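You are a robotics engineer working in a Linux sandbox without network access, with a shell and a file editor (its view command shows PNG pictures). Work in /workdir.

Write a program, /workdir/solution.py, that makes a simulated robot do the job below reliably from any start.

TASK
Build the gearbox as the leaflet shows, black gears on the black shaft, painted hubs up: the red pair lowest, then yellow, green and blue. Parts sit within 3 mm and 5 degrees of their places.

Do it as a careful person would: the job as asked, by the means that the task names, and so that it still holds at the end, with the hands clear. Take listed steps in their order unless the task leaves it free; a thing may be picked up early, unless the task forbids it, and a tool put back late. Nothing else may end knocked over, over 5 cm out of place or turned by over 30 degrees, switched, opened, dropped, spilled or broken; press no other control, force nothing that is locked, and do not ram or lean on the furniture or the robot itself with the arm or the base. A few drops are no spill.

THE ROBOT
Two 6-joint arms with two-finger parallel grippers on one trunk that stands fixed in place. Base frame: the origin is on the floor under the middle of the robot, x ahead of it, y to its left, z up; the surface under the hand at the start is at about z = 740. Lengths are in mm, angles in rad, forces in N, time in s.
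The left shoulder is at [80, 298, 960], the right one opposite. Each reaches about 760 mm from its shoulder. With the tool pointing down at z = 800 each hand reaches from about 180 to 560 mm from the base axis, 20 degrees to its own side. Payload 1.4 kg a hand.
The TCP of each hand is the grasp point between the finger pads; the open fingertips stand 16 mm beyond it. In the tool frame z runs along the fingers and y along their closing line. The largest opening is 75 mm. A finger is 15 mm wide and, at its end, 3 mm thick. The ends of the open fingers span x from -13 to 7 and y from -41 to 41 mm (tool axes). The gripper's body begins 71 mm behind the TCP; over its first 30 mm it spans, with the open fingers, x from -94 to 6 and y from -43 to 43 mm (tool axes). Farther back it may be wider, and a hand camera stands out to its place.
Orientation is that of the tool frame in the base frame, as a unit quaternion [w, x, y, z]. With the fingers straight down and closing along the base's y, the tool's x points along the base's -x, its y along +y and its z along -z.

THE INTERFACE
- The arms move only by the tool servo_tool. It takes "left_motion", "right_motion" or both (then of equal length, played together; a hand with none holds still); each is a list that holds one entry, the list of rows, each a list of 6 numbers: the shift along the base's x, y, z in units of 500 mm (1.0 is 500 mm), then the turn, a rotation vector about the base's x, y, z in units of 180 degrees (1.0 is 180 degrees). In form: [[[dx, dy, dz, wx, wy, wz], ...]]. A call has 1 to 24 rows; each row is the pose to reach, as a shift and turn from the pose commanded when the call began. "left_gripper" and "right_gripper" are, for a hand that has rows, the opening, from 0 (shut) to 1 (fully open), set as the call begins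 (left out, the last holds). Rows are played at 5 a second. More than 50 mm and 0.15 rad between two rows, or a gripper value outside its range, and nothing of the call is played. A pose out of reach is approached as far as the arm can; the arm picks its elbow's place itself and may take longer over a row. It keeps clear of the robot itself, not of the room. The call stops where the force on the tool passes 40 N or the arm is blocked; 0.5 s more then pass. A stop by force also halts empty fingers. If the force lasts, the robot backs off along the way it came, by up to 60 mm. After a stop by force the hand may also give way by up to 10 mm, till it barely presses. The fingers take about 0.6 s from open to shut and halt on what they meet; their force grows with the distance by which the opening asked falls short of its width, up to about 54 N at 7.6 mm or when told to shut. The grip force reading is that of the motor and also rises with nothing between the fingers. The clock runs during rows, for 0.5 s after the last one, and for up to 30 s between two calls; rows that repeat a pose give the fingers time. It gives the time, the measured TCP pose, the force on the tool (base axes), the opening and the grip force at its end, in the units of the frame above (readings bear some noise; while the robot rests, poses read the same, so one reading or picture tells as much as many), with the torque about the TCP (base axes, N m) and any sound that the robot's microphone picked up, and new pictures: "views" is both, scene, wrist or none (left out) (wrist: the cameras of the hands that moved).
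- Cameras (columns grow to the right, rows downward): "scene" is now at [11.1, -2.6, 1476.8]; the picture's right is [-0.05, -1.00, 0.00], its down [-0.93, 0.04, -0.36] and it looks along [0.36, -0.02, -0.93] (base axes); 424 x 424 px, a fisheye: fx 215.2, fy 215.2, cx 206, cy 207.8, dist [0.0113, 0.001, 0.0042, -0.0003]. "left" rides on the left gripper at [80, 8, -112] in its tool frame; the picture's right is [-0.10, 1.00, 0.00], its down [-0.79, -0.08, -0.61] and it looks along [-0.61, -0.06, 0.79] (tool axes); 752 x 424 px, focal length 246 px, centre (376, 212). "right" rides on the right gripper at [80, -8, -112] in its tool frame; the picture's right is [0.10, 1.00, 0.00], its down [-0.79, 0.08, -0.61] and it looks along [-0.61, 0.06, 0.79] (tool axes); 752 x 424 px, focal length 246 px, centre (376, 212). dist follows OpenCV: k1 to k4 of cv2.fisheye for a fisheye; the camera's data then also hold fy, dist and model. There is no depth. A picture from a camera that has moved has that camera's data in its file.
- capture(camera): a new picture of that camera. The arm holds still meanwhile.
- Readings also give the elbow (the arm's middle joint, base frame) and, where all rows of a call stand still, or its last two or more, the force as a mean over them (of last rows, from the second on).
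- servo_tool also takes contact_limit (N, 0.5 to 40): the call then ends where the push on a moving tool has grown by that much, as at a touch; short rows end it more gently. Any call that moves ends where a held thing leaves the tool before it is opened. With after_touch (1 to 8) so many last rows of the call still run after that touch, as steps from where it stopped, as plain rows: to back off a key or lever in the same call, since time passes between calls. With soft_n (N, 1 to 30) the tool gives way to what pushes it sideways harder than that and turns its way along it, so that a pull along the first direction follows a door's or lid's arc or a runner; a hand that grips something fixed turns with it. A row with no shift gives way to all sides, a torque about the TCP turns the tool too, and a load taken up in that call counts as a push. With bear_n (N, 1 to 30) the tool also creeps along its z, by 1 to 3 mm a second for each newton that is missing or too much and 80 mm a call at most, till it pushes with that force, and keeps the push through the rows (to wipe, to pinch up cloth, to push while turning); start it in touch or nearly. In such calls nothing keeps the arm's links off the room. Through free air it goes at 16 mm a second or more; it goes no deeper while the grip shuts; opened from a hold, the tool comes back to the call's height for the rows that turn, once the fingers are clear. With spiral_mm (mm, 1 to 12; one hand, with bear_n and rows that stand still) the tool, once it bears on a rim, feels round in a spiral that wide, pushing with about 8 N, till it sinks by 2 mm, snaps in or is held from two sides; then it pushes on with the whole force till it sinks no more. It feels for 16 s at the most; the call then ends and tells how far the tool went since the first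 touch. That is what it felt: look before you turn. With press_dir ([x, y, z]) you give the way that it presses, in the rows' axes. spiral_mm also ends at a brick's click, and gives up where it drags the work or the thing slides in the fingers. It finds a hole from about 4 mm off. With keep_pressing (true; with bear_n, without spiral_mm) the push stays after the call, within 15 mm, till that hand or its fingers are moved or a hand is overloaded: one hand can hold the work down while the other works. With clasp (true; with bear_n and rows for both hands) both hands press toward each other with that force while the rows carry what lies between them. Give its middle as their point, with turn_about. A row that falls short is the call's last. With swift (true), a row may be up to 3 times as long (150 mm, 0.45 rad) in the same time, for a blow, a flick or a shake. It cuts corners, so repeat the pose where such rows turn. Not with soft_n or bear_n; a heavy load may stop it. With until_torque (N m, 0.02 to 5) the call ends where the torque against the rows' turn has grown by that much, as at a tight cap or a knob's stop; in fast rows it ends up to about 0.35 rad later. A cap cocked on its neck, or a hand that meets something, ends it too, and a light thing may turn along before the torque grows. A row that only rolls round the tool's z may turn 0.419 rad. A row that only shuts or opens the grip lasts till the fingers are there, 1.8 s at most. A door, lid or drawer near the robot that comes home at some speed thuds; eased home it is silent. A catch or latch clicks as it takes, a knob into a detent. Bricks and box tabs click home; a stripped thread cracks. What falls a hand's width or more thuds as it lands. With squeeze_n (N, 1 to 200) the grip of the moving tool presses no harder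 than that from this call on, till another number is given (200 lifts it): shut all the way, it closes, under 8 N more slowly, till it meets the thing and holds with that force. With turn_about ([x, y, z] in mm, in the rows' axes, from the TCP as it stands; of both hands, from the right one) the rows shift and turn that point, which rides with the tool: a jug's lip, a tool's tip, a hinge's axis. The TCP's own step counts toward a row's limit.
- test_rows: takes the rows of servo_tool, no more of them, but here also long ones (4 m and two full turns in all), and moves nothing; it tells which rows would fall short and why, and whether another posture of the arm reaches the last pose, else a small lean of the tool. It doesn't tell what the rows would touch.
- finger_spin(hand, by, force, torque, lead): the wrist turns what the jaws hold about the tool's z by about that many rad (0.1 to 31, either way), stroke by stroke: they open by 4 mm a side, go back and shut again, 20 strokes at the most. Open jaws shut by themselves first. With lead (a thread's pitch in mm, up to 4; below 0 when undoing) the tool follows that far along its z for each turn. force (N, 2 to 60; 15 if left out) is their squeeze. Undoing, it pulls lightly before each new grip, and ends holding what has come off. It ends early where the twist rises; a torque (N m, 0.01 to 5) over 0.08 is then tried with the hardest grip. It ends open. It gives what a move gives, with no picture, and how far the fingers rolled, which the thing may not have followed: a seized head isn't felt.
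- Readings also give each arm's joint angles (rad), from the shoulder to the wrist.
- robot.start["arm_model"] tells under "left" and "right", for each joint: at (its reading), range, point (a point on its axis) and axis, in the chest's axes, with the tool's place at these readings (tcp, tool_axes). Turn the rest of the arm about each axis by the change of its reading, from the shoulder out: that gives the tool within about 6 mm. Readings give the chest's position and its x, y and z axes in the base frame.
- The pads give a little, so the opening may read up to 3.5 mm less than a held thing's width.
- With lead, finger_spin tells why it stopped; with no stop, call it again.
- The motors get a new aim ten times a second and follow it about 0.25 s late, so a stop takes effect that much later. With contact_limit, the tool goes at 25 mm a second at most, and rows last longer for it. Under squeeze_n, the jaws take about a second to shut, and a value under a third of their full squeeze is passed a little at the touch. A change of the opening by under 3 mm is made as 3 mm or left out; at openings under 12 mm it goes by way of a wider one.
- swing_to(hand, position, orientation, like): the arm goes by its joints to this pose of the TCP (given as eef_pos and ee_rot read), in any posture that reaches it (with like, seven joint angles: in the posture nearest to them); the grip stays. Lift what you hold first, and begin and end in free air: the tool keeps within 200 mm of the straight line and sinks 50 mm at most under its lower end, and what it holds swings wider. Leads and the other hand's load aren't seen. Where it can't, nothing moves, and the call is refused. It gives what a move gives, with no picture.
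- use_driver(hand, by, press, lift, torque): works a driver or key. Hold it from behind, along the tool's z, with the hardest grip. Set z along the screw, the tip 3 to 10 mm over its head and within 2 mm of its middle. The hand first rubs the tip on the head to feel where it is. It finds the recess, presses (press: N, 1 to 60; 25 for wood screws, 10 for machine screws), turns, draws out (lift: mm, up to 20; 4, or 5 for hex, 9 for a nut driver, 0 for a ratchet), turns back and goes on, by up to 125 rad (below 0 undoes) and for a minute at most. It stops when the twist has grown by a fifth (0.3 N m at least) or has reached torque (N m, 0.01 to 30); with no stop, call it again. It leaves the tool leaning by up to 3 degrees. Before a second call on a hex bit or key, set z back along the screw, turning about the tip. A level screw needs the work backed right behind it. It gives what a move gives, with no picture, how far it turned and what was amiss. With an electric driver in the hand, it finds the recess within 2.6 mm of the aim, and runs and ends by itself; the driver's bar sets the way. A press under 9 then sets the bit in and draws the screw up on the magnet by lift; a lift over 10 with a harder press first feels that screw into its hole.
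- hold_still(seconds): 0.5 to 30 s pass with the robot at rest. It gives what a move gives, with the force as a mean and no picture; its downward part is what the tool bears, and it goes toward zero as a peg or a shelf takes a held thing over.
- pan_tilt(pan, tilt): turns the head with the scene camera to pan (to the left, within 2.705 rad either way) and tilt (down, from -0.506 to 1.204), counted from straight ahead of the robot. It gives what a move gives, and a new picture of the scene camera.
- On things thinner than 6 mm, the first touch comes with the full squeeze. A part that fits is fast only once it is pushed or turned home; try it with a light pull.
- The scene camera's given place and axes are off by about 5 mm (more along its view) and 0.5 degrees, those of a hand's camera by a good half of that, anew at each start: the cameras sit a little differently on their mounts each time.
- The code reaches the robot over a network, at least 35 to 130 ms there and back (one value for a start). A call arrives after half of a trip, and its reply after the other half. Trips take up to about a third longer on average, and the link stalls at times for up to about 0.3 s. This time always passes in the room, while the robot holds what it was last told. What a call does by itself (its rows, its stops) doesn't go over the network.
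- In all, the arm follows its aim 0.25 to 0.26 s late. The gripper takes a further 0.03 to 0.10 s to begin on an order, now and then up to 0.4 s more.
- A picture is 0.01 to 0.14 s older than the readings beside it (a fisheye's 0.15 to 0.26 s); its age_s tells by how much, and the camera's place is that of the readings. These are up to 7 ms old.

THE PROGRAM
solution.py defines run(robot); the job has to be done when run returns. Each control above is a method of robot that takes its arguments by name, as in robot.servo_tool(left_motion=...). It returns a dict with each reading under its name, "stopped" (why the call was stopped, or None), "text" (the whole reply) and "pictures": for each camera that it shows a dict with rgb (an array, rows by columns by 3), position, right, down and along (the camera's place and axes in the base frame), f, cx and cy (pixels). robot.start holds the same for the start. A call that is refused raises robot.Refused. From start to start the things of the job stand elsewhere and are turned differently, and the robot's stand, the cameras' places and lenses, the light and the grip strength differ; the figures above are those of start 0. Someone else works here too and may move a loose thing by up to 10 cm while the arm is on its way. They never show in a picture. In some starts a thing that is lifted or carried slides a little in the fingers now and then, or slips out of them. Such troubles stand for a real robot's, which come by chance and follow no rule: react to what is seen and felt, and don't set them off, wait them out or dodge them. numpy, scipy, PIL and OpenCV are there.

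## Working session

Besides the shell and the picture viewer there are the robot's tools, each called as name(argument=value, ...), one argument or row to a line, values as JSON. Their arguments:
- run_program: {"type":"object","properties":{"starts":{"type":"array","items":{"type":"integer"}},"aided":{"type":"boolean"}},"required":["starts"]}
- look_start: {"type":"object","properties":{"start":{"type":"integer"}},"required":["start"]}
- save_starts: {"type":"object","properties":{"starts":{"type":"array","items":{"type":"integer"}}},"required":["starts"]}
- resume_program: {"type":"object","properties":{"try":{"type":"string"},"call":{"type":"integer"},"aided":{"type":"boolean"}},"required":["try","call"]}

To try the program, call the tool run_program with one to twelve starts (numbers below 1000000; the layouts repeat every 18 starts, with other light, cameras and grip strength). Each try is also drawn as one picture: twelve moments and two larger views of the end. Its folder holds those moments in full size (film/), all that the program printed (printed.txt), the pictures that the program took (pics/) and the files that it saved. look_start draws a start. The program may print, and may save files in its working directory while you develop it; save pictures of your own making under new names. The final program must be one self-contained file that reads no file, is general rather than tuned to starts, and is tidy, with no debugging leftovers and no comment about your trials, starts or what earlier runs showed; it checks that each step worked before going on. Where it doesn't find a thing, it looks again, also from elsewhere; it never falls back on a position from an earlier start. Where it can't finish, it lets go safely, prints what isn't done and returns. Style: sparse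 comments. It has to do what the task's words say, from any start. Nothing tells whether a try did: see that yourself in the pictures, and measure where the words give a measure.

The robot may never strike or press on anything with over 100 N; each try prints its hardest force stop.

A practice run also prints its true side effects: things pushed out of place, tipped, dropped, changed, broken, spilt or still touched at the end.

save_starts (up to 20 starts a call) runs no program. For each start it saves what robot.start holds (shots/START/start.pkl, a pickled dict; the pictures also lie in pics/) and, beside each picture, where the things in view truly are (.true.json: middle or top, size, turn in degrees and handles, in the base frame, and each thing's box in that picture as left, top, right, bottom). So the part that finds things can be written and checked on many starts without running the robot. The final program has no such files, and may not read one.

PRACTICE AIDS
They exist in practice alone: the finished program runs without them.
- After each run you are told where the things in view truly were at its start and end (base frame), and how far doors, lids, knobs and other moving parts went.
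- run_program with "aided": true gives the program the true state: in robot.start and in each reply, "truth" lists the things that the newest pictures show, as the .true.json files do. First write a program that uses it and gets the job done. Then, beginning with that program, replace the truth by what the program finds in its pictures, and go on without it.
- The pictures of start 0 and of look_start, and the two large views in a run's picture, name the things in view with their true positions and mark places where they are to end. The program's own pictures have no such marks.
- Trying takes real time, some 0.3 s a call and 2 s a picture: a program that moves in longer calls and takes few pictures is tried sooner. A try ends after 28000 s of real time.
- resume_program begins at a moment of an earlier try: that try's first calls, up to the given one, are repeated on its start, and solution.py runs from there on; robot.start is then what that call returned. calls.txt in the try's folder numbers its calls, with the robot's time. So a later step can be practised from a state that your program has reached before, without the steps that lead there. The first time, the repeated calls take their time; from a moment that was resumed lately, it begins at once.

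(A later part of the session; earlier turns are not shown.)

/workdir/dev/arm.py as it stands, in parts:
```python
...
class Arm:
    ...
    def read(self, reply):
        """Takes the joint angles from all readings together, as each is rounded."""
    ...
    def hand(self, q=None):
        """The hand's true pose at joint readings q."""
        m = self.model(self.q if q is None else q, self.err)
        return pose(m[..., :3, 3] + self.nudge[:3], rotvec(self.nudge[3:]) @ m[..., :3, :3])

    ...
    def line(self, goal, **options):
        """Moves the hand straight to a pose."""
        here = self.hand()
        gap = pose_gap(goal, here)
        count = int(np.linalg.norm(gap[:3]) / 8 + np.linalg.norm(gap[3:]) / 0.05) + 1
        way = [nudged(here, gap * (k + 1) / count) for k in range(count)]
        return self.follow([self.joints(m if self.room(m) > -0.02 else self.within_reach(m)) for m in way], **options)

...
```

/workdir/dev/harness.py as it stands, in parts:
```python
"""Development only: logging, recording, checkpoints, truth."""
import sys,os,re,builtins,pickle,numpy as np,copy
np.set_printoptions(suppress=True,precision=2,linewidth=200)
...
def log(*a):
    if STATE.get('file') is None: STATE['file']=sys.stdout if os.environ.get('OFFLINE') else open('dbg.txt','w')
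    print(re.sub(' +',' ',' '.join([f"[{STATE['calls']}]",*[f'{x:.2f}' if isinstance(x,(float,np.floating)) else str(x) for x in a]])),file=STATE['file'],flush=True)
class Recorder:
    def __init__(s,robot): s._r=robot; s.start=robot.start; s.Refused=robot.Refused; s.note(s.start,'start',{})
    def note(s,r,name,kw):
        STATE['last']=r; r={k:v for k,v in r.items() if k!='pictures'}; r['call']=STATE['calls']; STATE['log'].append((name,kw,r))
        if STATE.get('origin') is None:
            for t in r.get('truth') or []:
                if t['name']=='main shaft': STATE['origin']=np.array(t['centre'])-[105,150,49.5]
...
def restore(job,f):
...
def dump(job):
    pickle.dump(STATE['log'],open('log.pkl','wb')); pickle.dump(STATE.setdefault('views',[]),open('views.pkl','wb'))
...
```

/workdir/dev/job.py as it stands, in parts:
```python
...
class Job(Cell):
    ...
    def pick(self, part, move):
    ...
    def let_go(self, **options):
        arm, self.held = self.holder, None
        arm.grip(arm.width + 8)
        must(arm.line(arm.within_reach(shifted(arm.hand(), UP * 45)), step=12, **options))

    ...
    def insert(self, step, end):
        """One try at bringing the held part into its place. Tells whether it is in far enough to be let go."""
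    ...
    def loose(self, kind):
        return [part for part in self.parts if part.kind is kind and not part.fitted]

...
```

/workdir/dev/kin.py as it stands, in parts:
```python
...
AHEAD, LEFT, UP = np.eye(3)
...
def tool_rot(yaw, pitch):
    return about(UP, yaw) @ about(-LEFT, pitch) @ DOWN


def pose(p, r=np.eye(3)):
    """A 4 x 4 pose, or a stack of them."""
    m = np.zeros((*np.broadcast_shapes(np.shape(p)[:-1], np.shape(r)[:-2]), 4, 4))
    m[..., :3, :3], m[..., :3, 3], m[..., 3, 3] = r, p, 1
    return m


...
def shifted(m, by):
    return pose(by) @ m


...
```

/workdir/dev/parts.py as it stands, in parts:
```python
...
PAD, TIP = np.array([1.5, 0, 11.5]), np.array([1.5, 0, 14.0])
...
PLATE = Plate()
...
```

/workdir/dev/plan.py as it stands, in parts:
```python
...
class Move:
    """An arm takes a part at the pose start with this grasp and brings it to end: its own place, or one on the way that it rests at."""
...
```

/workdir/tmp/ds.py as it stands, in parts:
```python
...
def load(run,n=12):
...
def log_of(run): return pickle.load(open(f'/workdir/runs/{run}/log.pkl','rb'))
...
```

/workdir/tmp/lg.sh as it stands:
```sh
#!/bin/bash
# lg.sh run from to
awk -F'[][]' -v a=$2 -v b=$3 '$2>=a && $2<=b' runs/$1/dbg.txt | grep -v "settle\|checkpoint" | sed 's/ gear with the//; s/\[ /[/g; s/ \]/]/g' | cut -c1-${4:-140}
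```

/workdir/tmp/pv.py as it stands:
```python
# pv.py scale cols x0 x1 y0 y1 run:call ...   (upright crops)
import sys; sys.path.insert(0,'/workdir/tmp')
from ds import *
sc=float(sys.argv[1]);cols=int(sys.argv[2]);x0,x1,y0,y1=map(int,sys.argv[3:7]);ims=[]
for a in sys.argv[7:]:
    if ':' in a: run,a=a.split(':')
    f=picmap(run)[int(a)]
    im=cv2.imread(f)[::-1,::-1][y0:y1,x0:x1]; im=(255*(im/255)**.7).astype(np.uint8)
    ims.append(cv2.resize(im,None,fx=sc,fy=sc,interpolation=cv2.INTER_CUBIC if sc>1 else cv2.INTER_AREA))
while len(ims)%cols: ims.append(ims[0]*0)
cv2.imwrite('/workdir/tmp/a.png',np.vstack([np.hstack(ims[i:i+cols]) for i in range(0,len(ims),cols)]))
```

run_program(
  starts=[21,19,10,34,7,23],
  aided=true,
)

```text
start 21: the program ran to its end; ended at 1500 s after 535 calls; force stops 0; side effects: none; picture: runs/018_start21/film.png
truly, at the start (base frame, mm): ball bearing middle [515.0, 299.0, 759.0], turned -179.0 degrees; main shaft middle [624.0, 210.0, 804.0], turned -90.0 degrees; thrust washer middle [624.0, 285.0, 763.0], turned -90.0 degrees; dowel pin middle [529.0, 250.0, 765.0], turned -44.0 degrees; ball bearing middle [505.0, -291.0, 759.0], turned 168.0 degrees; output shaft middle [624.0, -90.0, 801.0], turned -90.0 degrees; thrust washer middle [624.0, -165.0, 763.0], turned -90.0 degrees; smallest black gear middle [306.0, 303.0, 746.0], turned 93.0 degrees; largest silver gear middle [391.0, -40.0, 760.0], turned 51.0 degrees; small black gear middle [582.0, 229.0, 760.0], turned 73.0 degrees; large silver gear middle [517.0, -144.0, 760.0], turned 173.0 degrees; large black gear middle [347.0, 125.0, 760.0], turned -72.0 degrees; small silver gear middle [326.0, -148.0, 755.0], turned 171.0 degrees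; largest black gear middle [406.0, 140.0, 760.0], turned 91.0 degrees; smallest silver gear middle [628.0, -229.0, 760.0], turned 2.0 degrees; shift drum middle [391.0, -228.0, 799.0], turned -23.0 degrees
truly, at the end (base frame, mm): ball bearing middle [519.0, 82.0, 783.0], turned 106.0 degrees; main shaft middle [519.0, 83.0, 818.0], turned -113.0 degrees; thrust washer middle [624.0, 285.0, 763.0], turned -90.0 degrees; dowel pin middle [529.0, 250.0, 765.0], turned -44.0 degrees; output shaft middle [518.0, 37.0, 815.0], turned -72.0 degrees; thrust washer middle [624.0, -165.0, 763.0], turned -90.0 degrees; dowel pin middle [673.0, -222.0, 751.0], turned 6.0 degrees; smallest black gear middle [519.0, 82.0, 795.0], turned 36.0 degrees; largest silver gear middle [519.0, 38.0, 795.0], turned 85.0 degrees; small black gear middle [519.0, 82.0, 808.0], turned 22.0 degrees; large silver gear middle [518.0, 37.0, 808.0], turned -118.0 degrees; large black gear middle [519.0, 83.0, 821.0], turned -94.0 degrees; small silver gear middle [517.0, 37.0, 821.0], turned -123.0 degrees; largest black gear middle [519.0, 83.0, 834.0], turned 70.0 degrees; smallest silver gear middle [550.0, 0.0, 789.0], turned -75.0 degrees; shift drum middle [391.0, -228.0, 799.0], turned -23.0 degrees
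Not fitted: silver gear with the blue hub, thrust washer, thrust washer, shift drum, dowel pin, dowel pin, end plate

start 19: the program ran to its end; ended at 1106 s after 480 calls; force stops 0; side effects: none; picture: runs/018_start19/film.png
truly, at the start (base frame, mm): ball bearing middle [384.0, -34.0, 759.0], turned -76.0 degrees; main shaft middle [624.0, 60.0, 804.0], turned -90.0 degrees; thrust washer middle [624.0, 135.0, 763.0], turned -90.0 degrees; dowel pin middle [484.0, 145.0, 765.0], turned -2.0 degrees; ball bearing middle [375.0, -168.0, 759.0], turned 155.0 degrees; output shaft middle [624.0, -240.0, 801.0], turned -90.0 degrees; thrust washer middle [624.0, -315.0, 763.0], turned -90.0 degrees; dowel pin middle [325.0, -338.0, 751.0], turned -61.0 degrees; smallest black gear middle [431.0, 342.0, 752.0], turned 178.0 degrees; largest silver gear middle [506.0, -414.0, 760.0], turned 102.0 degrees; small black gear middle [448.0, 50.0, 760.0], turned 76.0 degrees; large silver gear middle [345.0, -395.0, 760.0], turned 36.0 degrees; large black gear middle [586.0, 281.0, 760.0], turned -38.0 degrees; small silver gear middle [681.0, -432.0, 756.0], turned -70.0 degrees; largest black gear middle [354.0, 47.0, 760.0], turned -36.0 degrees; smallest silver gear middle [327.0, -243.0, 755.0], turned 15.0 degrees
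truly, at the end (base frame, mm): ball bearing middle [519.0, -70.0, 783.0], turned 163.0 degrees; main shaft middle [519.0, -70.0, 818.0], turned -107.0 degrees; dowel pin middle [519.0, -17.0, 847.0], turned -23.0 degrees; output shaft middle [519.0, -112.0, 815.0], turned -81.0 degrees; dowel pin middle [520.0, -165.0, 847.0], turned -34.0 degrees; smallest black gear middle [520.0, -70.0, 795.0], turned 31.0 degrees; largest silver gear middle [519.0, -112.0, 795.0], turned -179.0 degrees; small black gear middle [519.0, -70.0, 808.0], turned 104.0 degrees; large silver gear middle [519.0, -113.0, 808.0], turned 123.0 degrees; large black gear middle [520.0, -70.0, 821.0], turned -88.0 degrees; small silver gear middle [519.0, -113.0, 821.0], turned 9.0 degrees; largest black gear middle [520.0, -70.0, 834.0], turned -52.0 degrees; smallest silver gear middle [519.0, -113.0, 834.0], turned -66.0 degrees; shift drum middle [569.0, -90.0, 814.0], turned 35.0 degrees; end plate middle [540.0, -91.0, 851.0], turned -90.0 degrees
The gearbox is built.

start 10: the program ran to its end; ended at 1673 s after 757 calls; force stops 0; side effects: none; picture: runs/018_start10/film.png
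truly, at the start (base frame, mm): ball bearing middle [402.0, 126.0, 759.0], turned 80.0 degrees; main shaft middle [624.0, 10.0, 804.0], turned -90.0 degrees; ball bearing middle [343.0, -302.0, 759.0], turned 134.0 degrees; output shaft middle [624.0, -290.0, 801.0], turned -90.0 degrees; thrust washer middle [624.0, -365.0, 763.0], turned -90.0 degrees; dowel pin middle [552.0, -401.0, 765.0], turned -172.0 degrees; smallest black gear middle [343.0, 137.0, 760.0], turned -127.0 degrees; largest silver gear middle [549.0, -538.0, 760.0], turned 171.0 degrees; small black gear middle [331.0, 88.0, 755.0], turned -165.0 degrees; large silver gear middle [496.0, -314.0, 760.0], turned -141.0 degrees; large black gear middle [340.0, 36.0, 760.0], turned 178.0 degrees; small silver gear middle [527.0, -451.0, 760.0], turned -4.0 degrees; largest black gear middle [653.0, -55.0, 760.0], turned 91.0 degrees; smallest silver gear middle [386.0, -152.0, 760.0], turned 72.0 degrees; shift drum middle [467.0, -457.0, 799.0], turned 81.0 degrees; end plate middle [459.0, 211.0, 770.0], turned 0.0 degrees
truly, at the end (base frame, mm): ball bearing middle [520.0, -120.0, 783.0], turned 36.0 degrees; main shaft middle [520.0, -120.0, 818.0], turned -101.0 degrees; dowel pin middle [520.0, -67.0, 846.0], turned -62.0 degrees; output shaft middle [520.0, -162.0, 815.0], turned -69.0 degrees; dowel pin middle [520.0, -215.0, 846.0], turned -146.0 degrees; smallest black gear middle [520.0, -120.0, 795.0], turned -144.0 degrees; largest silver gear middle [520.0, -162.0, 795.0], turned -103.0 degrees; small black gear middle [520.0, -120.0, 808.0], turned -129.0 degrees; large silver gear middle [519.0, -162.0, 808.0], turned -75.0 degrees; large black gear middle [520.0, -120.0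, 821.0], turned -172.0 degrees; small silver gear middle [519.0, -162.0, 821.0], turned 77.0 degrees; largest black gear middle [519.0, -119.0, 834.0], turned 122.0 degrees; smallest silver gear middle [519.0, -161.0, 834.0], turned 122.0 degrees; shift drum middle [570.0, -141.0, 815.0], turned 124.0 degrees; end plate middle [541.0, -140.0, 851.0], turned -90.0 degrees; gearbox board middle [504.0, -140.0, 758.0], turned -90.0 degrees
The gearbox is built.

start 34: the program ran to its end; ended at 1507 s after 651 calls; force stops 0; side effects: none; picture: runs/018_start34/film.png
truly, at the start (base frame, mm): ball bearing middle [465.0, 181.0, 759.0], turned -166.0 degrees; main shaft middle [624.0, 110.0, 804.0], turned -90.0 degrees; dowel pin middle [581.0, 280.0, 765.0], turned 22.0 degrees; ball bearing middle [363.0, -138.0, 759.0], turned -150.0 degrees; output shaft middle [624.0, -190.0, 801.0], turned -90.0 degrees; dowel pin middle [543.0, -394.0, 765.0], turned 111.0 degrees; smallest black gear middle [653.0, 295.0, 760.0], turned -46.0 degrees; largest silver gear middle [528.0, -247.0, 760.0], turned 64.0 degrees; small black gear middle [538.0, 197.0, 760.0], turned -141.0 degrees; large silver gear middle [391.0, -51.0, 760.0], turned -24.0 degrees; large black gear middle [386.0, 129.0, 760.0], turned -28.0 degrees; small silver gear middle [565.0, -344.0, 760.0], turned 5.0 degrees; largest black gear middle [548.0, 135.0, 760.0], turned 41.0 degrees; smallest silver gear middle [420.0, -215.0, 760.0], turned -11.0 degrees; shift drum middle [675.0, -344.0, 785.0], turned 73.0 degrees; end plate middle [459.0, 311.0, 770.0], turned 0.0 degrees
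truly, at the end (base frame, mm): ball bearing middle [520.0, -21.0, 783.0], turned 108.0 degrees; main shaft middle [520.0, -21.0, 818.0], turned -101.0 degrees; output shaft middle [520.0, -63.0, 815.0], turned -73.0 degrees; dowel pin middle [520.0, -116.0, 847.0], turned 147.0 degrees; smallest black gear middle [520.0, -21.0, 795.0], turned -96.0 degrees; largest silver gear middle [520.0, -63.0, 795.0], turned 126.0 degrees; small black gear middle [520.0, -21.0, 808.0], turned -178.0 degrees; large silver gear middle [520.0, -63.0, 808.0], turned 9.0 degrees; large black gear middle [520.0, -21.0, 821.0], turned -45.0 degrees; small silver gear middle [520.0, -64.0, 821.0], turned 63.0 degrees; largest black gear middle [520.0, -22.0, 834.0], turned 30.0 degrees; smallest silver gear middle [520.0, -64.0, 834.0], turned 22.0 degrees; shift drum middle [570.0, -42.0, 814.0], turned 117.0 degrees; end plate middle [541.0, -42.0, 851.0], turned -90.0 degrees
The gearbox is built.

start 7: the program ran to its end; ended at 1047 s after 448 calls; force stops 0; side effects: none; picture: runs/018_start7/film.png
truly, at the start (base frame, mm): ball bearing middle [451.0, 159.0, 759.0], turned -22.0 degrees; main shaft middle [624.0, 110.0, 804.0], turned -90.0 degrees; thrust washer middle [624.0, 185.0, 763.0], turned -90.0 degrees; dowel pin middle [360.0, 244.0, 765.0], turned 156.0 degrees; ball bearing middle [463.0, -261.0, 759.0], turned -93.0 degrees; output shaft middle [624.0, -190.0, 801.0], turned -90.0 degrees; dowel pin middle [425.0, -95.0, 765.0], turned -162.0 degrees; smallest black gear middle [585.0, 312.0, 760.0], turned -62.0 degrees; largest silver gear middle [447.0, -339.0, 760.0], turned -81.0 degrees; small black gear middle [576.0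, 117.0, 760.0], turned 64.0 degrees; large silver gear middle [346.0, -280.0, 760.0], turned 69.0 degrees; large black gear middle [569.0, 221.0, 760.0], turned 52.0 degrees; small silver gear middle [556.0, -389.0, 760.0], turned -113.0 degrees; largest black gear middle [386.0, 46.0, 760.0], turned 61.0 degrees; smallest silver gear middle [424.0, -185.0, 760.0], turned 119.0 degrees; shift drum middle [576.0, -197.0, 799.0], turned -151.0 degrees
truly, at the end (base frame, mm): ball bearing middle [520.0, -19.0, 783.0], turned -43.0 degrees; main shaft middle [520.0, -19.0, 818.0], turned -100.0 degrees; thrust washer middle [521.0, -19.0, 842.0], turned -116.0 degrees; dowel pin middle [520.0, 34.0, 846.0], turned 140.0 degrees; output shaft middle [520.0, -62.0, 815.0], turned -66.0 degrees; thrust washer middle [520.0, -62.0, 842.0], turned -65.0 degrees; dowel pin middle [520.0, -114.0, 846.0], turned -173.0 degrees; smallest black gear middle [520.0, -18.0, 795.0], turned -117.0 degrees; largest silver gear middle [520.0, -62.0, 795.0], turned -8.0 degrees; small black gear middle [521.0, -19.0, 808.0], turned 33.0 degrees; large silver gear middle [520.0, -62.0, 808.0], turned 140.0 degrees; large black gear middle [521.0, -19.0, 821.0], turned 25.0 degrees; small silver gear middle [520.0, -62.0, 821.0], turned -43.0 degrees; largest black gear middle [521.0, -19.0, 834.0], turned 68.0 degrees; smallest silver gear middle [520.0, -62.0, 834.0], turned 155.0 degrees; shift drum middle [570.0, -40.0, 814.0], turned -117.0 degrees
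The gearbox is built.

start 23: the program ran to its end; ended at 1466 s after 617 calls; force stops 0; side effects: none; picture: runs/018_start23/film.png
truly, at the start (base frame, mm): ball bearing middle [463.0, 134.0, 759.0], turned 35.0 degrees; main shaft middle [624.0, 110.0, 804.0], turned -90.0 degrees; dowel pin middle [390.0, 232.0, 765.0], turned -126.0 degrees; ball bearing middle [516.0, -388.0, 759.0], turned 55.0 degrees; output shaft middle [624.0, -190.0, 801.0], turned -90.0 degrees; dowel pin middle [641.0, -55.0, 765.0], turned 174.0 degrees; largest silver gear middle [342.0, -196.0, 760.0], turned 18.0 degrees; small black gear middle [331.0, 22.0, 755.0], turned -35.0 degrees; large silver gear middle [370.0, -357.0, 760.0], turned -147.0 degrees; large black gear middle [534.0, 128.0, 760.0], turned -102.0 degrees; small silver gear middle [644.0, -422.0, 760.0], turned -93.0 degrees; largest black gear middle [343.0, 100.0, 760.0], turned -42.0 degrees; smallest silver gear middle [334.0, -73.0, 758.0], turned 153.0 degrees; shift drum middle [526.0, -262.0, 799.0], turned -74.0 degrees; end plate middle [459.0, 311.0, 770.0], turned 0.0 degrees; gearbox board middle [504.0, -40.0, 758.0], turned -90.0 degrees
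truly, at the end (base frame, mm): ball bearing middle [520.0, -20.0, 783.0], turned -144.0 degrees; main shaft middle [522.0, -20.0, 818.0], turned -102.0 degrees; thrust washer middle [523.0, -20.0, 842.0], turned -99.0 degrees; dowel pin middle [520.0, 34.0, 846.0], turned -147.0 degrees; output shaft middle [521.0, -62.0, 815.0], turned -72.0 degrees; thrust washer middle [522.0, -63.0, 842.0], turned -77.0 degrees; dowel pin middle [520.0, -115.0, 846.0], turned 137.0 degrees; smallest black gear middle [521.0, -20.0, 795.0], turned 145.0 degrees; largest silver gear middle [521.0, -62.0, 795.0], turned 62.0 degrees; small black gear middle [521.0, -20.0, 808.0], turned -110.0 degrees; large silver gear middle [521.0, -62.0, 808.0], turned -70.0 degrees; large black gear middle [522.0, -20.0, 821.0], turned -127.0 degrees; small silver gear middle [522.0, -62.0, 821.0], turned -35.0 degrees; largest black gear middle [522.0, -20.0, 834.0], turned -42.0 degrees; smallest silver gear middle [522.0, -63.0, 834.0], turned -95.0 degrees; shift drum middle [571.0, -41.0, 815.0], turned -30.0 degrees
Not fitted: end plate
```

```bash
cd /workdir; cat > tmp/fl.sh <<'E'
#!/bin/bash
for r in "$@"; do echo "== $r"; grep "FAILED\|STOPPED\|spiral\|Trace" runs/$r/dbg.txt | sed 's/ gear with the//; s/\[ /[/g; s/ \]/]/g' | cut -c1-100; done
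E
chmod +x tmp/fl.sh; tmp/fl.sh 018_start{19,10,34,7,21,23}
```

```text
== 018_start19
[216] STOPPED stopped in row 5 (right hand): the held thing left the tool; the commanded pose is now
[216] FAILED the arm was stopped (stopped in row 5 (right hand): the held thing left the tool; the c
[234] STOPPED stopped in row 7 (right hand): the held thing left the tool; the commanded pose is now
[234] FAILED the arm was stopped (stopped in row 7 (right hand): the held thing left the tool; the c
[277] FAILED the silver blue hub has moved
[408] STOPPED stopped in row 3 (left hand): it sank and bears again, or is held from two sides; the 
[408] spiral [0.27 -8.1 96.21] [-1.3, 1.7, 1.9] 
[416] FAILED the end plate has shifted in the fingers
[434] FAILED the fingers did not get round the end plate
[446] FAILED the fingers did not get round the end plate
[456] FAILED the fingers did not get round the end plate
== 018_start10
[113] spiral [-1.81 22.06 34.77] [-3.5, -5.4, 8.9] 98]
[273] FAILED the thrust washer has moved
[327] STOPPED stopped in row 5 (right hand): the held thing left the tool; the commanded pose is now
[327] FAILED the arm was stopped (stopped in row 5 (right hand): the held thing left the tool; the c
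[451] FAILED the end plate has shifted in the fingers
[498] FAILED the end plate has shifted in the fingers
[529] spiral [5.76 -3.13 110.54] [-1.8, 0.9, 6.3] 98]
[530] STOPPED stopped in row 10 (right hand): the force on the tool changed by as much as was asked;
[531] STOPPED stopped in row 10 (right hand): the force on the tool changed by as much as was asked;
[532] STOPPED stopped in row 10 (right hand): the force on the tool changed by as much as was asked;
[546] spiral [-7.91 11.12 108.62] [-2.0, -1.8, 6.2] 98]
[557] FAILED the end plate did not go in
[567] FAILED the end plate has moved
[577] FAILED the fingers did not get round the end plate
[607] FAILED the end plate has shifted in the fingers
[641] STOPPED stopped in row 9 (left hand): the force on the tool changed by as much as was asked; t
[642] STOPPED stopped in row 9 (left hand): the force on the tool changed by as much as was asked; t
[643] STOPPED stopped in row 10 (left hand): the force on the tool changed by as much as was asked; 
[651] FAILED the end plate has shifted in the fingers
[681] spiral [-0.86 -3.38 111.85] [-2.2, 1.4, 5.2] 98]
[683] STOPPED stopped in row 11 (left hand): the force on the tool changed by as much as was asked; 
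[684] STOPPED stopped in row 10 (left hand): the force on the tool changed by as much as was asked; 
[699] spiral [-0.54 9.33 108.07] [-1.2, 1.1, 7.9] 98]
[707] FAILED the end plate has shifted in the fingers
== 018_start34
[38] spiral [2.97 20.56 28.8] [-3.8, -1.9, 12.4] 
[56] spiral [0.78 -22.69 27.07] [0.2, 3.2, 9.5] 
[97] FAILED the fingers did not get round the silver shaft
[235] STOPPED stopped in row 3 (left hand): it sank and bears again, or is held from two sides; the 
[235] spiral [2.98 19.32 60.69] [-0.3, -0.8, 6.4] 
[299] STOPPED stopped in row 3 (left hand): it sank and bears again, or is held from two sides; the 
[299] spiral [2.06 19.87 74.66] [0.2, 0.4, 5.4] 
[399] spiral [1.25 73.72 89.26] [-2.7, 0.9, 9.3] 
[401] STOPPED stopped in row 8 (left hand): the force on the tool changed by as much as was asked; t
[402] STOPPED stopped in row 6 (left hand): the force on the tool changed by as much as was asked; t
[416] STOPPED stopped in row 3 (left hand): it sank and bears again, or is held from two sides; the 
[416] spiral [-1.26 75.81 81.72] [-2.7, 0.8, 1.1] 
[436] spiral [0.25 -73.73 78.79] [-3.2, -2.2, 7.7] 
[461] spiral [3.15 -2.29 114.37] [-1.6, 0.4, 5.2] 
[471] FAILED the end plate has shifted in the fingers
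[480] FAILED the arm was stopped (out of reach)
[481] FAILED the arm was stopped (out of reach)
[510] STOPPED stopped in row 3 (left hand): it sank and bears again, or is held from two sides; the 
[510] spiral [-2.66 2.07 105.05] [-2.1, 1.3, 3.4] 
[513] STOPPED stopped in row 9 (left hand): the force on the tool changed by as much as was asked; t
[529] FAILED the end plate has shifted in the fingers
[532] FAILED the arm was stopped (out of reach)
[562] STOPPED stopped in row 3 (left hand): it sank and bears again, or is held from two sides; the 
[562] spiral [0.89 -6.7 104.4] [-0.9, 1.7, 4.3] 
[564] STOPPED stopped in row 7 (left hand): the force on the tool changed by as much as was asked; t
[565] STOPPED stopped in row 7 (left hand): the force on the tool changed by as much as was asked; t
[580] FAILED the end plate did not go in
[585] STOPPED stopped in row 4 (left hand): the force on the tool changed by as much as was asked; t
[590] FAILED the end plate has moved
[614] FAILED the end plate has shifted in the fingers
== 018_start7
[32] spiral [-2.23 21.18 22.38] [-6.4, -6.7, 15.1] 98]
[106] FAILED the black red hub has moved
[378] STOPPED stopped in row 7 (left hand): the force on the tool changed by as much as was asked; t
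[379] STOPPED stopped in row 7 (left hand): the force on the tool changed by as much as was asked; t
[380] STOPPED stopped in row 7 (left hand): the force on the tool changed by as much as was asked; t
[399] spiral [1.31 -5.06 95.15] [-1.1, 1.4, 9.2] 98]
[409] FAILED the end plate is not all the way down
[415] FAILED the fingers did not get round the end plate
[429] spiral [3.88 7.67 107.86] [-3.1, -2.6, 7.6] 98]
[430] STOPPED stopped in row 7 (right hand): the force on the tool changed by as much as was asked; 
[431] STOPPED stopped in row 7 (right hand): the force on the tool changed by as much as was asked; 
[432] STOPPED stopped in row 5 (right hand): the force on the tool changed by as much as was asked; 
== 018_start21
[94] spiral [2.42 -16.18 12.68] [-0.1, 0.8, 7.0] 
[115] STOPPED stopped in row 3 (left hand): the force on the tool changed by as much as was asked; t
[277] STOPPED stopped in row 5 (right hand): the force on the tool changed by as much as was asked; 
[346] spiral [1.89 -15.24 105.42] [1.9, 0.2, 7.5] 
[374] FAILED the silver blue hub is not in its place
[394] FAILED no silver blue hub is in sight
[414] FAILED no silver blue hub is in sight
[434] FAILED no silver blue hub is in sight
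[454] FAILED no silver blue hub is in sight
[474] FAILED no silver blue hub is in sight
[494] FAILED no silver blue hub is in sight
[514] FAILED no silver blue hub is in sight
[534] FAILED no silver blue hub is in sight
== 018_start23
[35] spiral [2.48 21.53 28.63] [-4.4, 1.4, 6.2] 
[62] spiral [2.36 -20.29 28.35] [0.3, 0.4, 7.7] 
[399] STOPPED stopped in row 3 (right hand): it sank and bears again, or is held from two sides; the
[399] spiral [-1.23 -74.42 80.32] [-3.0, -2.1, 1.8] 
[428] spiral [0.31 -1.51 107.02] [1.1, -0.1, 6.6] 
[436] FAILED the end plate has shifted in the fingers
[439] FAILED the arm was stopped (out of reach)
[443] FAILED the arm was stopped (out of reach)
[472] FAILED the end plate has shifted in the fingers
[516] FAILED the end plate has shifted in the fingers
[519] FAILED the arm was stopped (out of reach)
[523] FAILED the arm was stopped (out of reach)
[552] STOPPED stopped in row 6 (left hand): the force on the tool changed by as much as was asked; t
[553] STOPPED stopped in row 6 (left hand): the force on the tool changed by as much as was asked; t
[554] STOPPED stopped in row 6 (left hand): the force on the tool changed by as much as was asked; t
[566] STOPPED stopped in row 3 (left hand): it sank and bears again, or is held from two sides; the 
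[566] spiral [2.47 -1.87 100.86] [1.7, -1.0, 4.7] 
[596] FAILED the end plate is not in its place
[616] FAILED no end plate is in sight
```

```bash
cd /workdir; for r in 7 19 23; do echo == $r; n=$(grep -m1 "= end plate" runs/018_start$r/dbg.txt | cut -d']' -f1 | tr -d '['); tmp/lg.sh 018_start$r $n $((n+45)) 125 | grep -v "view \|STOPPED\|sight" | tail -n +3; done
```

```text
== 7
[360] ===== end plate [-60. 330. 14.] 0.00
[360] plan left cost 1.37 pick 0.18 pitch 0.00 width 40.00 own 0.42 via None
[366] gripped 39.30 40.00 [0.34 0.77 -0.28]
[369] in hand 0.52 slid -0.50 share 0.46 [-0.19 -0.25 0.4] [-0.1 -0.02 -1.17]
[377] entered None [-0.6 -0.03 107.76] [1.5, 1.2, 1.1]
[378] down stopped in row 7 (left hand): the force on the tool changed by as much as was asked; the commanded pose now lies o
[379] down stopped in row 7 (left hand): the force on the tool changed by as much as was asked; the commanded pose now lies o
[380] down stopped in row 7 (left hand): the force on the tool changed by as much as was asked; the commanded pose now lies o
[384] in hand 0.44 slid 5.26 share 0.24 [0.1 -0.06 -0.09] [-0.2 -0.04 -0.36]
[387] in hand 0.68 slid 5.66 share 0.54 [0.02 -0.1 -0.28] [-0.18 0.18 -0.15]
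[390] in hand 0.71 slid 0.50 share 0.46 [0.06 -0.01 0.15] [-0.17 -0.29 -0.15]
[398] entered None [0.43 -0.92 112.02] [0.7, 0.7, 0.5]
[399] spiral [1.31 -5.06 95.15] [-1.1, 1.4, 9.2] 98]
[400] down None [1.93 -4.23 94.01] end 89.80 [-4.2, 3.2, 7.7]
[401] down None [2.07 -5.85 92.9] end 89.80 [-3.5, 5.7, 12.7]
[402] down None [1.83 -6.66 91.67] end 89.80 [-4.3, 6.6, 17.7]
[404] placed 0.21 4.04
== 19
[393] ===== end plate [-60. 330. 14.] 0.00
[393] plan left cost 1.55 pick 0.22 pitch 0.00 width 40.00 own 0.42 via None
[399] gripped 39.50 40.00 [-0.06 1.6 -1.31]
[402] in hand 0.69 slid 11.79 share 0.79 [0.01 0.08 -0.42] [0.47 0.21 -0.14]
[405] in hand 0.83 slid 0.50 share 0.84 [0.03 0. 0.23] [0.25 -0.18 -0.03]
[407] entered None [0.33 -1.13 111.63] [0.4, -0.2, -0.4]
[408] spiral [0.27 -8.1 96.21] [-1.3, 1.7, 1.9] 
[409] down None [1.13 -5.63 95.5] end 89.80 [-1.8, 0.8, 2.3]
[410] down None [1.81 -6.5 94.08] end 89.80 [-2.5, 2.0, 5.4]
[411] down None [2.83 -8.12 92.79] end 89.80 [-1.8, 2.3, 10.5]
[416] in hand 0.64 slid 6.59 share 0.61 [0.01 -0.05 -0.65] [0.49 0.3 -0.19]
[416] FAILED the end plate has shifted in the fingers
[420] in hand 0.70 slid 0.00 share 0.70 [0.08 0.11 -0.17] [0.42 0.01 -0.32]
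[422] set down [-11.59 298.98 19.1] [-13. 299. 21.11]
[424] ===== end plate [-13. 299. 5.] 0.00
[428] believed 1.24 1.00 [-13.61 295.53 5.] 0.25
[428] plan left cost 2.15 pick 0.79 pitch 0.00 width 40.00 own 0.42 via None
[434] FAILED the fingers did not get round the end plate
[434] ===== end plate [-13.19 297.34 5.35] 0.11
[438] believed 1.27 1.00 [-13.68 295.58 5.04] 0.24
[438] plan left cost 2.91 pick 0.74 pitch 0.00 width 40.00 own 0.83 via None
== 23
[402] ===== end plate [-60. 330. 14.] 0.00
[402] plan left cost 1.39 pick 0.18 pitch 0.00 width 40.00 own 0.42 via None
[410] gripped 39.00 40.00 [0.88 0.38 0.41]
[413] in hand 0.38 slid 4.99 share 0.23 [-0.05 -0.02 -0.04] [-0.01 -0.23 0.25]
[416] in hand 0.69 slid 6.59 share 0.58 [-0.02 -0.03 0.16] [-0.22 -0.27 0.19]
[419] in hand 0.76 slid 0.00 share 0.46 [0.05 0.01 -0.08] [0.14 -0.17 -0.17]
[427] entered None [0.58 -0.64 112.78] [-1.8, 0.1, 2.1]
[428] spiral [0.31 -1.51 107.02] [1.1, -0.1, 6.6] 
[429] down None [2.14 -6.79 104.71] end 89.80 [-0.9, 2.3, 14.9]
[430] down None [2.23 -8.32 101.8] end 89.80 [-1.2, 2.2, 14.7]
[431] down None [1.07 -11.12 99.97] end 89.80 [-2.6, 3.1, 16.7]
[436] in hand 0.55 slid 12.04 share 0.46 [-0.06 0.11 0.32] [-0.16 -0.15 0.33]
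[436] FAILED the end plate has shifted in the fingers
[439] FAILED the arm was stopped (out of reach)
[443] FAILED the arm was stopped (out of reach)
[447] in hand 0.69 slid 6.24 share 0.45 [0.03 -0.02 0.23] [-0.06 -0.3 -0.13]
```

```bash
cd /workdir; python3 tmp/pv.py .8 3 170 590 130 424 018_start7:363 369 384 018_start19:396 402 416 018_start23:405 413 436; python3 - <<'E'
import sys; sys.path.insert(0,'/workdir/tmp')
from ds import *
for run,a,b in (('018_start7',360,404),('018_start19',393,422),('018_start23',402,440)):
    L=log_of(run); print(run,[(k,t['tilt'],t['centre']) for k in range(a,b) if L[k][1].get('views')=='wrist' for t in L[k][2].get('truth') or [] if t['name']=='end plate'])
E
grep "\[378\] down\|\[380\] down" runs/018_start7/dbg.txt | rev | cut -c1-60 | rev
```

```text
018_start7 []
018_start19 []
018_start23 []bash: rev: command not found
bash: rev: command not found
```

View /workdir/tmp/a.png

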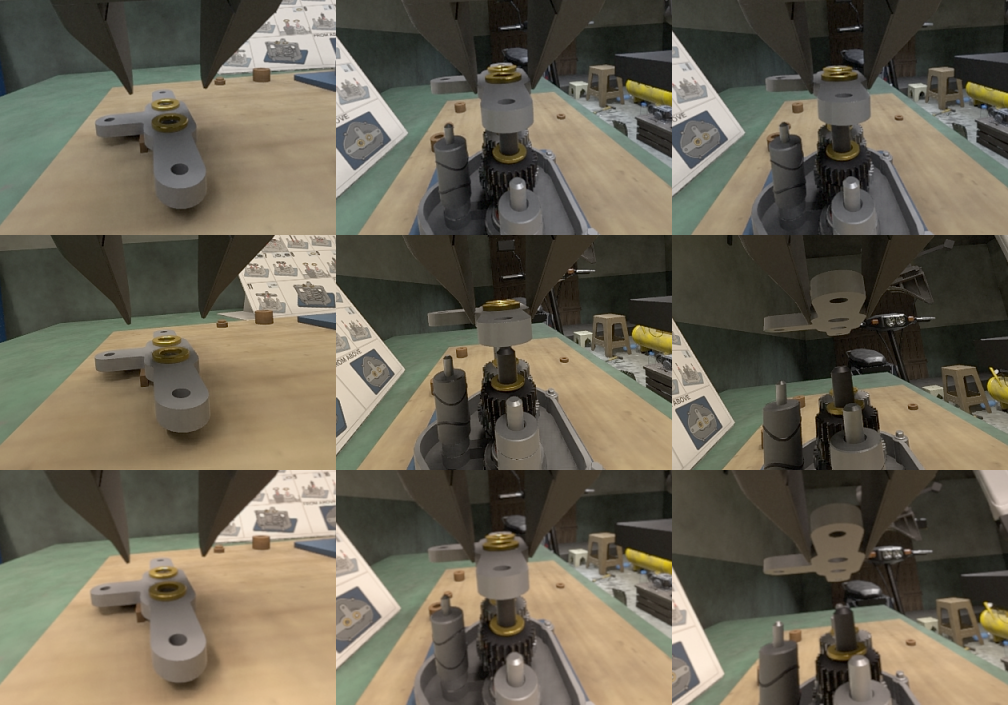

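```bash
cd /workdir; ls runs/018_start7/cp_3[56]*; cp solution.py tmp/driver.py; echo /workdir/runs/018_start7/cp_360.pkl > tmp/resume.txt; cat > solution.py <<'E'
import sys,traceback,os,glob
os.environ['OPENBLAS_NUM_THREADS']='1'
sys.path.insert(0,'/workdir/dev')
from harness import *
from job import *
cv2.setNumThreads(1)
def tilt(job):
    r=job.robot.capture(camera='scene')
    return [(t['tilt'],t['centre'][2]) for t in r['truth'] if t['name']=='end plate']
def run(robot):
    job=Job(Recorder(robot))
    try:
        restore(job,open('/workdir/tmp/resume.txt').read().strip())
        job.robot.pan_tilt(pan=0.55,tilt=0.95)
        part=job.loose(PLATE)[0]; arm=job.arms[0]; home=part.at.copy()
        for at,z,yaw,w,pitch in (((31,0),7.7,0,24,0),((31,0),3.5,0,24,0),((0,21),3.5,-90,40,0),((0,45),3.5,-90,26,0),((0,21),7.7,-90,40,0),((0,21),3.5,-90,40,30)):
            r=tool_rot(np.radians(yaw),np.radians(pitch)); tool=pose([*at,z]-r@PAD,r)
            part.at=home.copy(); part.vague=2.5
            job.pick(part,Move(arm,tool,w,part.at,None,None)); h=shifted(arm.hand(),-UP*25); home=part.at.copy()
            a=tilt(job); arm.line(shifted(h,UP*100),step=36); b=tilt(job); job.robot.hold_still(seconds=20); c=tilt(job)
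            print(at,z,pitch,arm.width,a,b,c)
            arm.line(shifted(h,UP*10),step=20); arm.line(h,step=3,free=False); job.let_go()
    except Exception: traceback.print_exc(file=sys.stdout); log(traceback.format_exc())
    dump(job)
E
```

```text
runs/018_start7/cp_35.pkl
runs/018_start7/cp_360.pkl
```

resume_program(
  try="018_start7",
  call=360,
  aided=true,
)

```text
start 7: the program crashed; ended at 836 s after 0 calls; force stops 0; side effects: none; picture: runs/019_start7/film.png
truly, at the start (base frame, mm): ball bearing middle [451.0, 159.0, 759.0], turned -22.0 degrees; main shaft middle [624.0, 110.0, 804.0], turned -90.0 degrees; thrust washer middle [624.0, 185.0, 763.0], turned -90.0 degrees; dowel pin middle [360.0, 244.0, 765.0], turned 156.0 degrees; ball bearing middle [463.0, -261.0, 759.0], turned -93.0 degrees; output shaft middle [624.0, -190.0, 801.0], turned -90.0 degrees; dowel pin middle [425.0, -95.0, 765.0], turned -162.0 degrees; smallest black gear middle [585.0, 312.0, 760.0], turned -62.0 degrees; largest silver gear middle [447.0, -339.0, 760.0], turned -81.0 degrees; small black gear middle [576.0, 117.0, 760.0], turned 64.0 degrees; large silver gear middle [346.0, -280.0, 760.0], turned 69.0 degrees; large black gear middle [569.0, 221.0, 760.0], turned 52.0 degrees; small silver gear middle [556.0, -389.0, 760.0], turned -113.0 degrees; largest black gear middle [386.0, 46.0, 760.0], turned 61.0 degrees; smallest silver gear middle [424.0, -185.0, 760.0], turned 119.0 degrees; shift drum middle [576.0, -197.0, 799.0], turned -151.0 degrees
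truly, at the end (base frame, mm): ball bearing middle [519.0, -19.0, 783.0], turned -47.0 degrees; main shaft middle [519.0, -19.0, 818.0], turned -110.0 degrees; thrust washer middle [519.0, -18.0, 842.0], turned -119.0 degrees; dowel pin middle [520.0, 34.0, 846.0], turned 138.0 degrees; ball bearing middle [519.0, -61.0, 783.0], turned 56.0 degrees; output shaft middle [519.0, -61.0, 815.0], turned -70.0 degrees; thrust washer middle [519.0, -60.0, 842.0], turned -70.0 degrees; dowel pin middle [519.0, -114.0, 846.0], turned -172.0 degrees; smallest black gear middle [519.0, -19.0, 795.0], turned -121.0 degrees; largest silver gear middle [519.0, -60.0, 795.0], turned -9.0 degrees; small black gear middle [519.0, -19.0, 808.0], turned 26.0 degrees; large silver gear middle [519.0, -61.0, 808.0], turned 138.0 degrees; large black gear middle [519.0, -19.0, 821.0], turned 20.0 degrees; small silver gear middle [519.0, -61.0, 821.0], turned -45.0 degrees; largest black gear middle [520.0, -19.0, 834.0], turned 64.0 degrees; smallest silver gear middle [519.0, -60.0, 834.0], turned 150.0 degrees
Traceback (most recent call last):
  File "solution.py", line 11, in run
    job=Job(Recorder(robot))
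  File "/workdir/dev/job.py", line 173, in __init__
    super().__init__(robot)
    ~~~~~~~~~~~~~~~~^^^^^^^
  File "/workdir/dev/job.py", line 62, in __init__
    self.arms = [Arm(robot, name, robot.start) for name in SIDE]
                 ~~~^^^^^^^^^^^^^^^^^^^^^^^^^^
  File "/workdir/dev/arm.py", line 40, in __init__
    self.mount = inverse(read_pose(reply, name)) @ camera_pose(reply['pictures'][name])
                                                               ~~~~~~~~~~~~~~~~~^^^^^^
KeyError: 'left'
```

```bash
cd /workdir; python3 - <<'E'
p='dev/harness.py'; s=open(p).read()
s=s.replace("s.note(s.start,'start',{})","s.note(s.start,'start',{}); s.start={**s.start,'pictures':{**pickle.load(open(sorted(glob.glob('/workdir/shots/*/start.pkl'))[0],'rb'))['pictures'],**s.start.get('pictures',{})}} if s.start['clock']>1 else s.start")
s=s.replace("import sys,os,re,","import sys,os,re,glob,")
open(p,'w').write(s)
E
```

```text
(no output)
```

resume_program(
  try="018_start7",
  call=360,
  aided=true,
)

```text
start 7: the program ran to its end; ended at 987 s after 59 calls; force stops 0; side effects: none; picture: runs/020_start7/film.png
truly, at the start (base frame, mm): ball bearing middle [451.0, 159.0, 759.0], turned -22.0 degrees; main shaft middle [624.0, 110.0, 804.0], turned -90.0 degrees; thrust washer middle [624.0, 185.0, 763.0], turned -90.0 degrees; dowel pin middle [360.0, 244.0, 765.0], turned 156.0 degrees; ball bearing middle [463.0, -261.0, 759.0], turned -93.0 degrees; output shaft middle [624.0, -190.0, 801.0], turned -90.0 degrees; dowel pin middle [425.0, -95.0, 765.0], turned -162.0 degrees; smallest black gear middle [585.0, 312.0, 760.0], turned -62.0 degrees; largest silver gear middle [447.0, -339.0, 760.0], turned -81.0 degrees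; small black gear middle [576.0, 117.0, 760.0], turned 64.0 degrees; large silver gear middle [346.0, -280.0, 760.0], turned 69.0 degrees; large black gear middle [569.0, 221.0, 760.0], turned 52.0 degrees; small silver gear middle [556.0, -389.0, 760.0], turned -113.0 degrees; largest black gear middle [386.0, 46.0, 760.0], turned 61.0 degrees; smallest silver gear middle [424.0, -185.0, 760.0], turned 119.0 degrees; shift drum middle [576.0, -197.0, 799.0], turned -151.0 degrees
truly, at the end (base frame, mm): ball bearing middle [519.0, -19.0, 783.0], turned -47.0 degrees; main shaft middle [519.0, -19.0, 818.0], turned -110.0 degrees; thrust washer middle [519.0, -18.0, 842.0], turned -119.0 degrees; dowel pin middle [520.0, 34.0, 846.0], turned 138.0 degrees; output shaft middle [519.0, -61.0, 815.0], turned -70.0 degrees; thrust washer middle [519.0, -60.0, 842.0], turned -70.0 degrees; dowel pin middle [519.0, -114.0, 846.0], turned -172.0 degrees; smallest black gear middle [519.0, -19.0, 795.0], turned -121.0 degrees; largest silver gear middle [519.0, -60.0, 795.0], turned -9.0 degrees; small black gear middle [519.0, -19.0, 808.0], turned 26.0 degrees; large silver gear middle [519.0, -61.0, 808.0], turned 138.0 degrees; large black gear middle [519.0, -19.0, 821.0], turned 20.0 degrees; small silver gear middle [519.0, -61.0, 821.0], turned -45.0 degrees; largest black gear middle [520.0, -19.0, 834.0], turned 64.0 degrees; smallest silver gear middle [519.0, -60.0, 834.0], turned 150.0 degrees; shift drum middle [570.0, -40.0, 814.0], turned -117.0 degrees
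(31, 0) 7.7 0 23.2 [] [] []
(31, 0) 3.5 0 23.2 [] [] []
(0, 21) 3.5 0 39.8 [] [] []
Traceback (most recent call last):
  File "solution.py", line 19, in run
    job.pick(part,Move(arm,tool,w,part.at,None,None)); h=shifted(arm.hand(),-UP*25); home=part.at.copy()
    ~~~~~~~~^^^^^^^^^^^^^^^^^^^^^^^^^^^^^^^^^^^^^^^^^
  File "/workdir/dev/job.py", line 249, in pick
    self.sight(part, self.look(arm))
    ~~~~~~~~~~^^^^^^^^^^^^^^^^^^^^^^
  File "/workdir/dev/job.py", line 242, in sight
    raise Failed(f'the {part.kind.name} has moved')
job.Failed: the end plate has moved
```

```bash
cd /workdir; python3 - <<'E'
import cv2,glob,numpy as np
F=sorted(glob.glob('runs/020_start7/pics/*scene.png')); print(F)
ims=[cv2.resize(cv2.imread(f)[120:270,90:240],None,fx=2,fy=2,interpolation=cv2.INTER_CUBIC) for f in F[-9:]]
cv2.imwrite('tmp/a.png',np.vstack([np.hstack(ims[i:i+3]) for i in (0,3,6)]))
E
grep "sight" runs/020_start7/dbg.txt
```

```text
['runs/020_start7/pics/410_scene.png', 'runs/020_start7/pics/420_scene.png', 'runs/020_start7/pics/422_scene.png', 'runs/020_start7/pics/424_scene.png', 'runs/020_start7/pics/436_scene.png', 'runs/020_start7/pics/438_scene.png', 'runs/020_start7/pics/440_scene.png', 'runs/020_start7/pics/458_scene.png', 'runs/020_start7/pics/460_scene.png', 'runs/020_start7/pics/462_scene.png']
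[363] sight 0.99 share 0.98 seen 4.24 [-0.31 0.12 0.09]
[364] sight 1.04 share 0.87 seen 4.74 [-0.15 0.11 0.16]
[381] sight 0.95 share 0.95 seen 4.32 [-0.91 -1.19 -0.02]
[382] sight 1.03 share 0.87 seen 4.72 [-0.15 -0. 0.07]
[397] sight 1.24 share 1.00 seen 3.74 [-1.2 -0.4 -0.15]
[398] sight 0.82 share 0.93 seen 4.00 [ 0.04 0.04 -0.11]
[419] sight -0.14 share 0.28 seen 3.34 [0. 0. 0.]
 self.sight(part, self.look(arm))
 File "/workdir/dev/job.py", line 242, in sight
```

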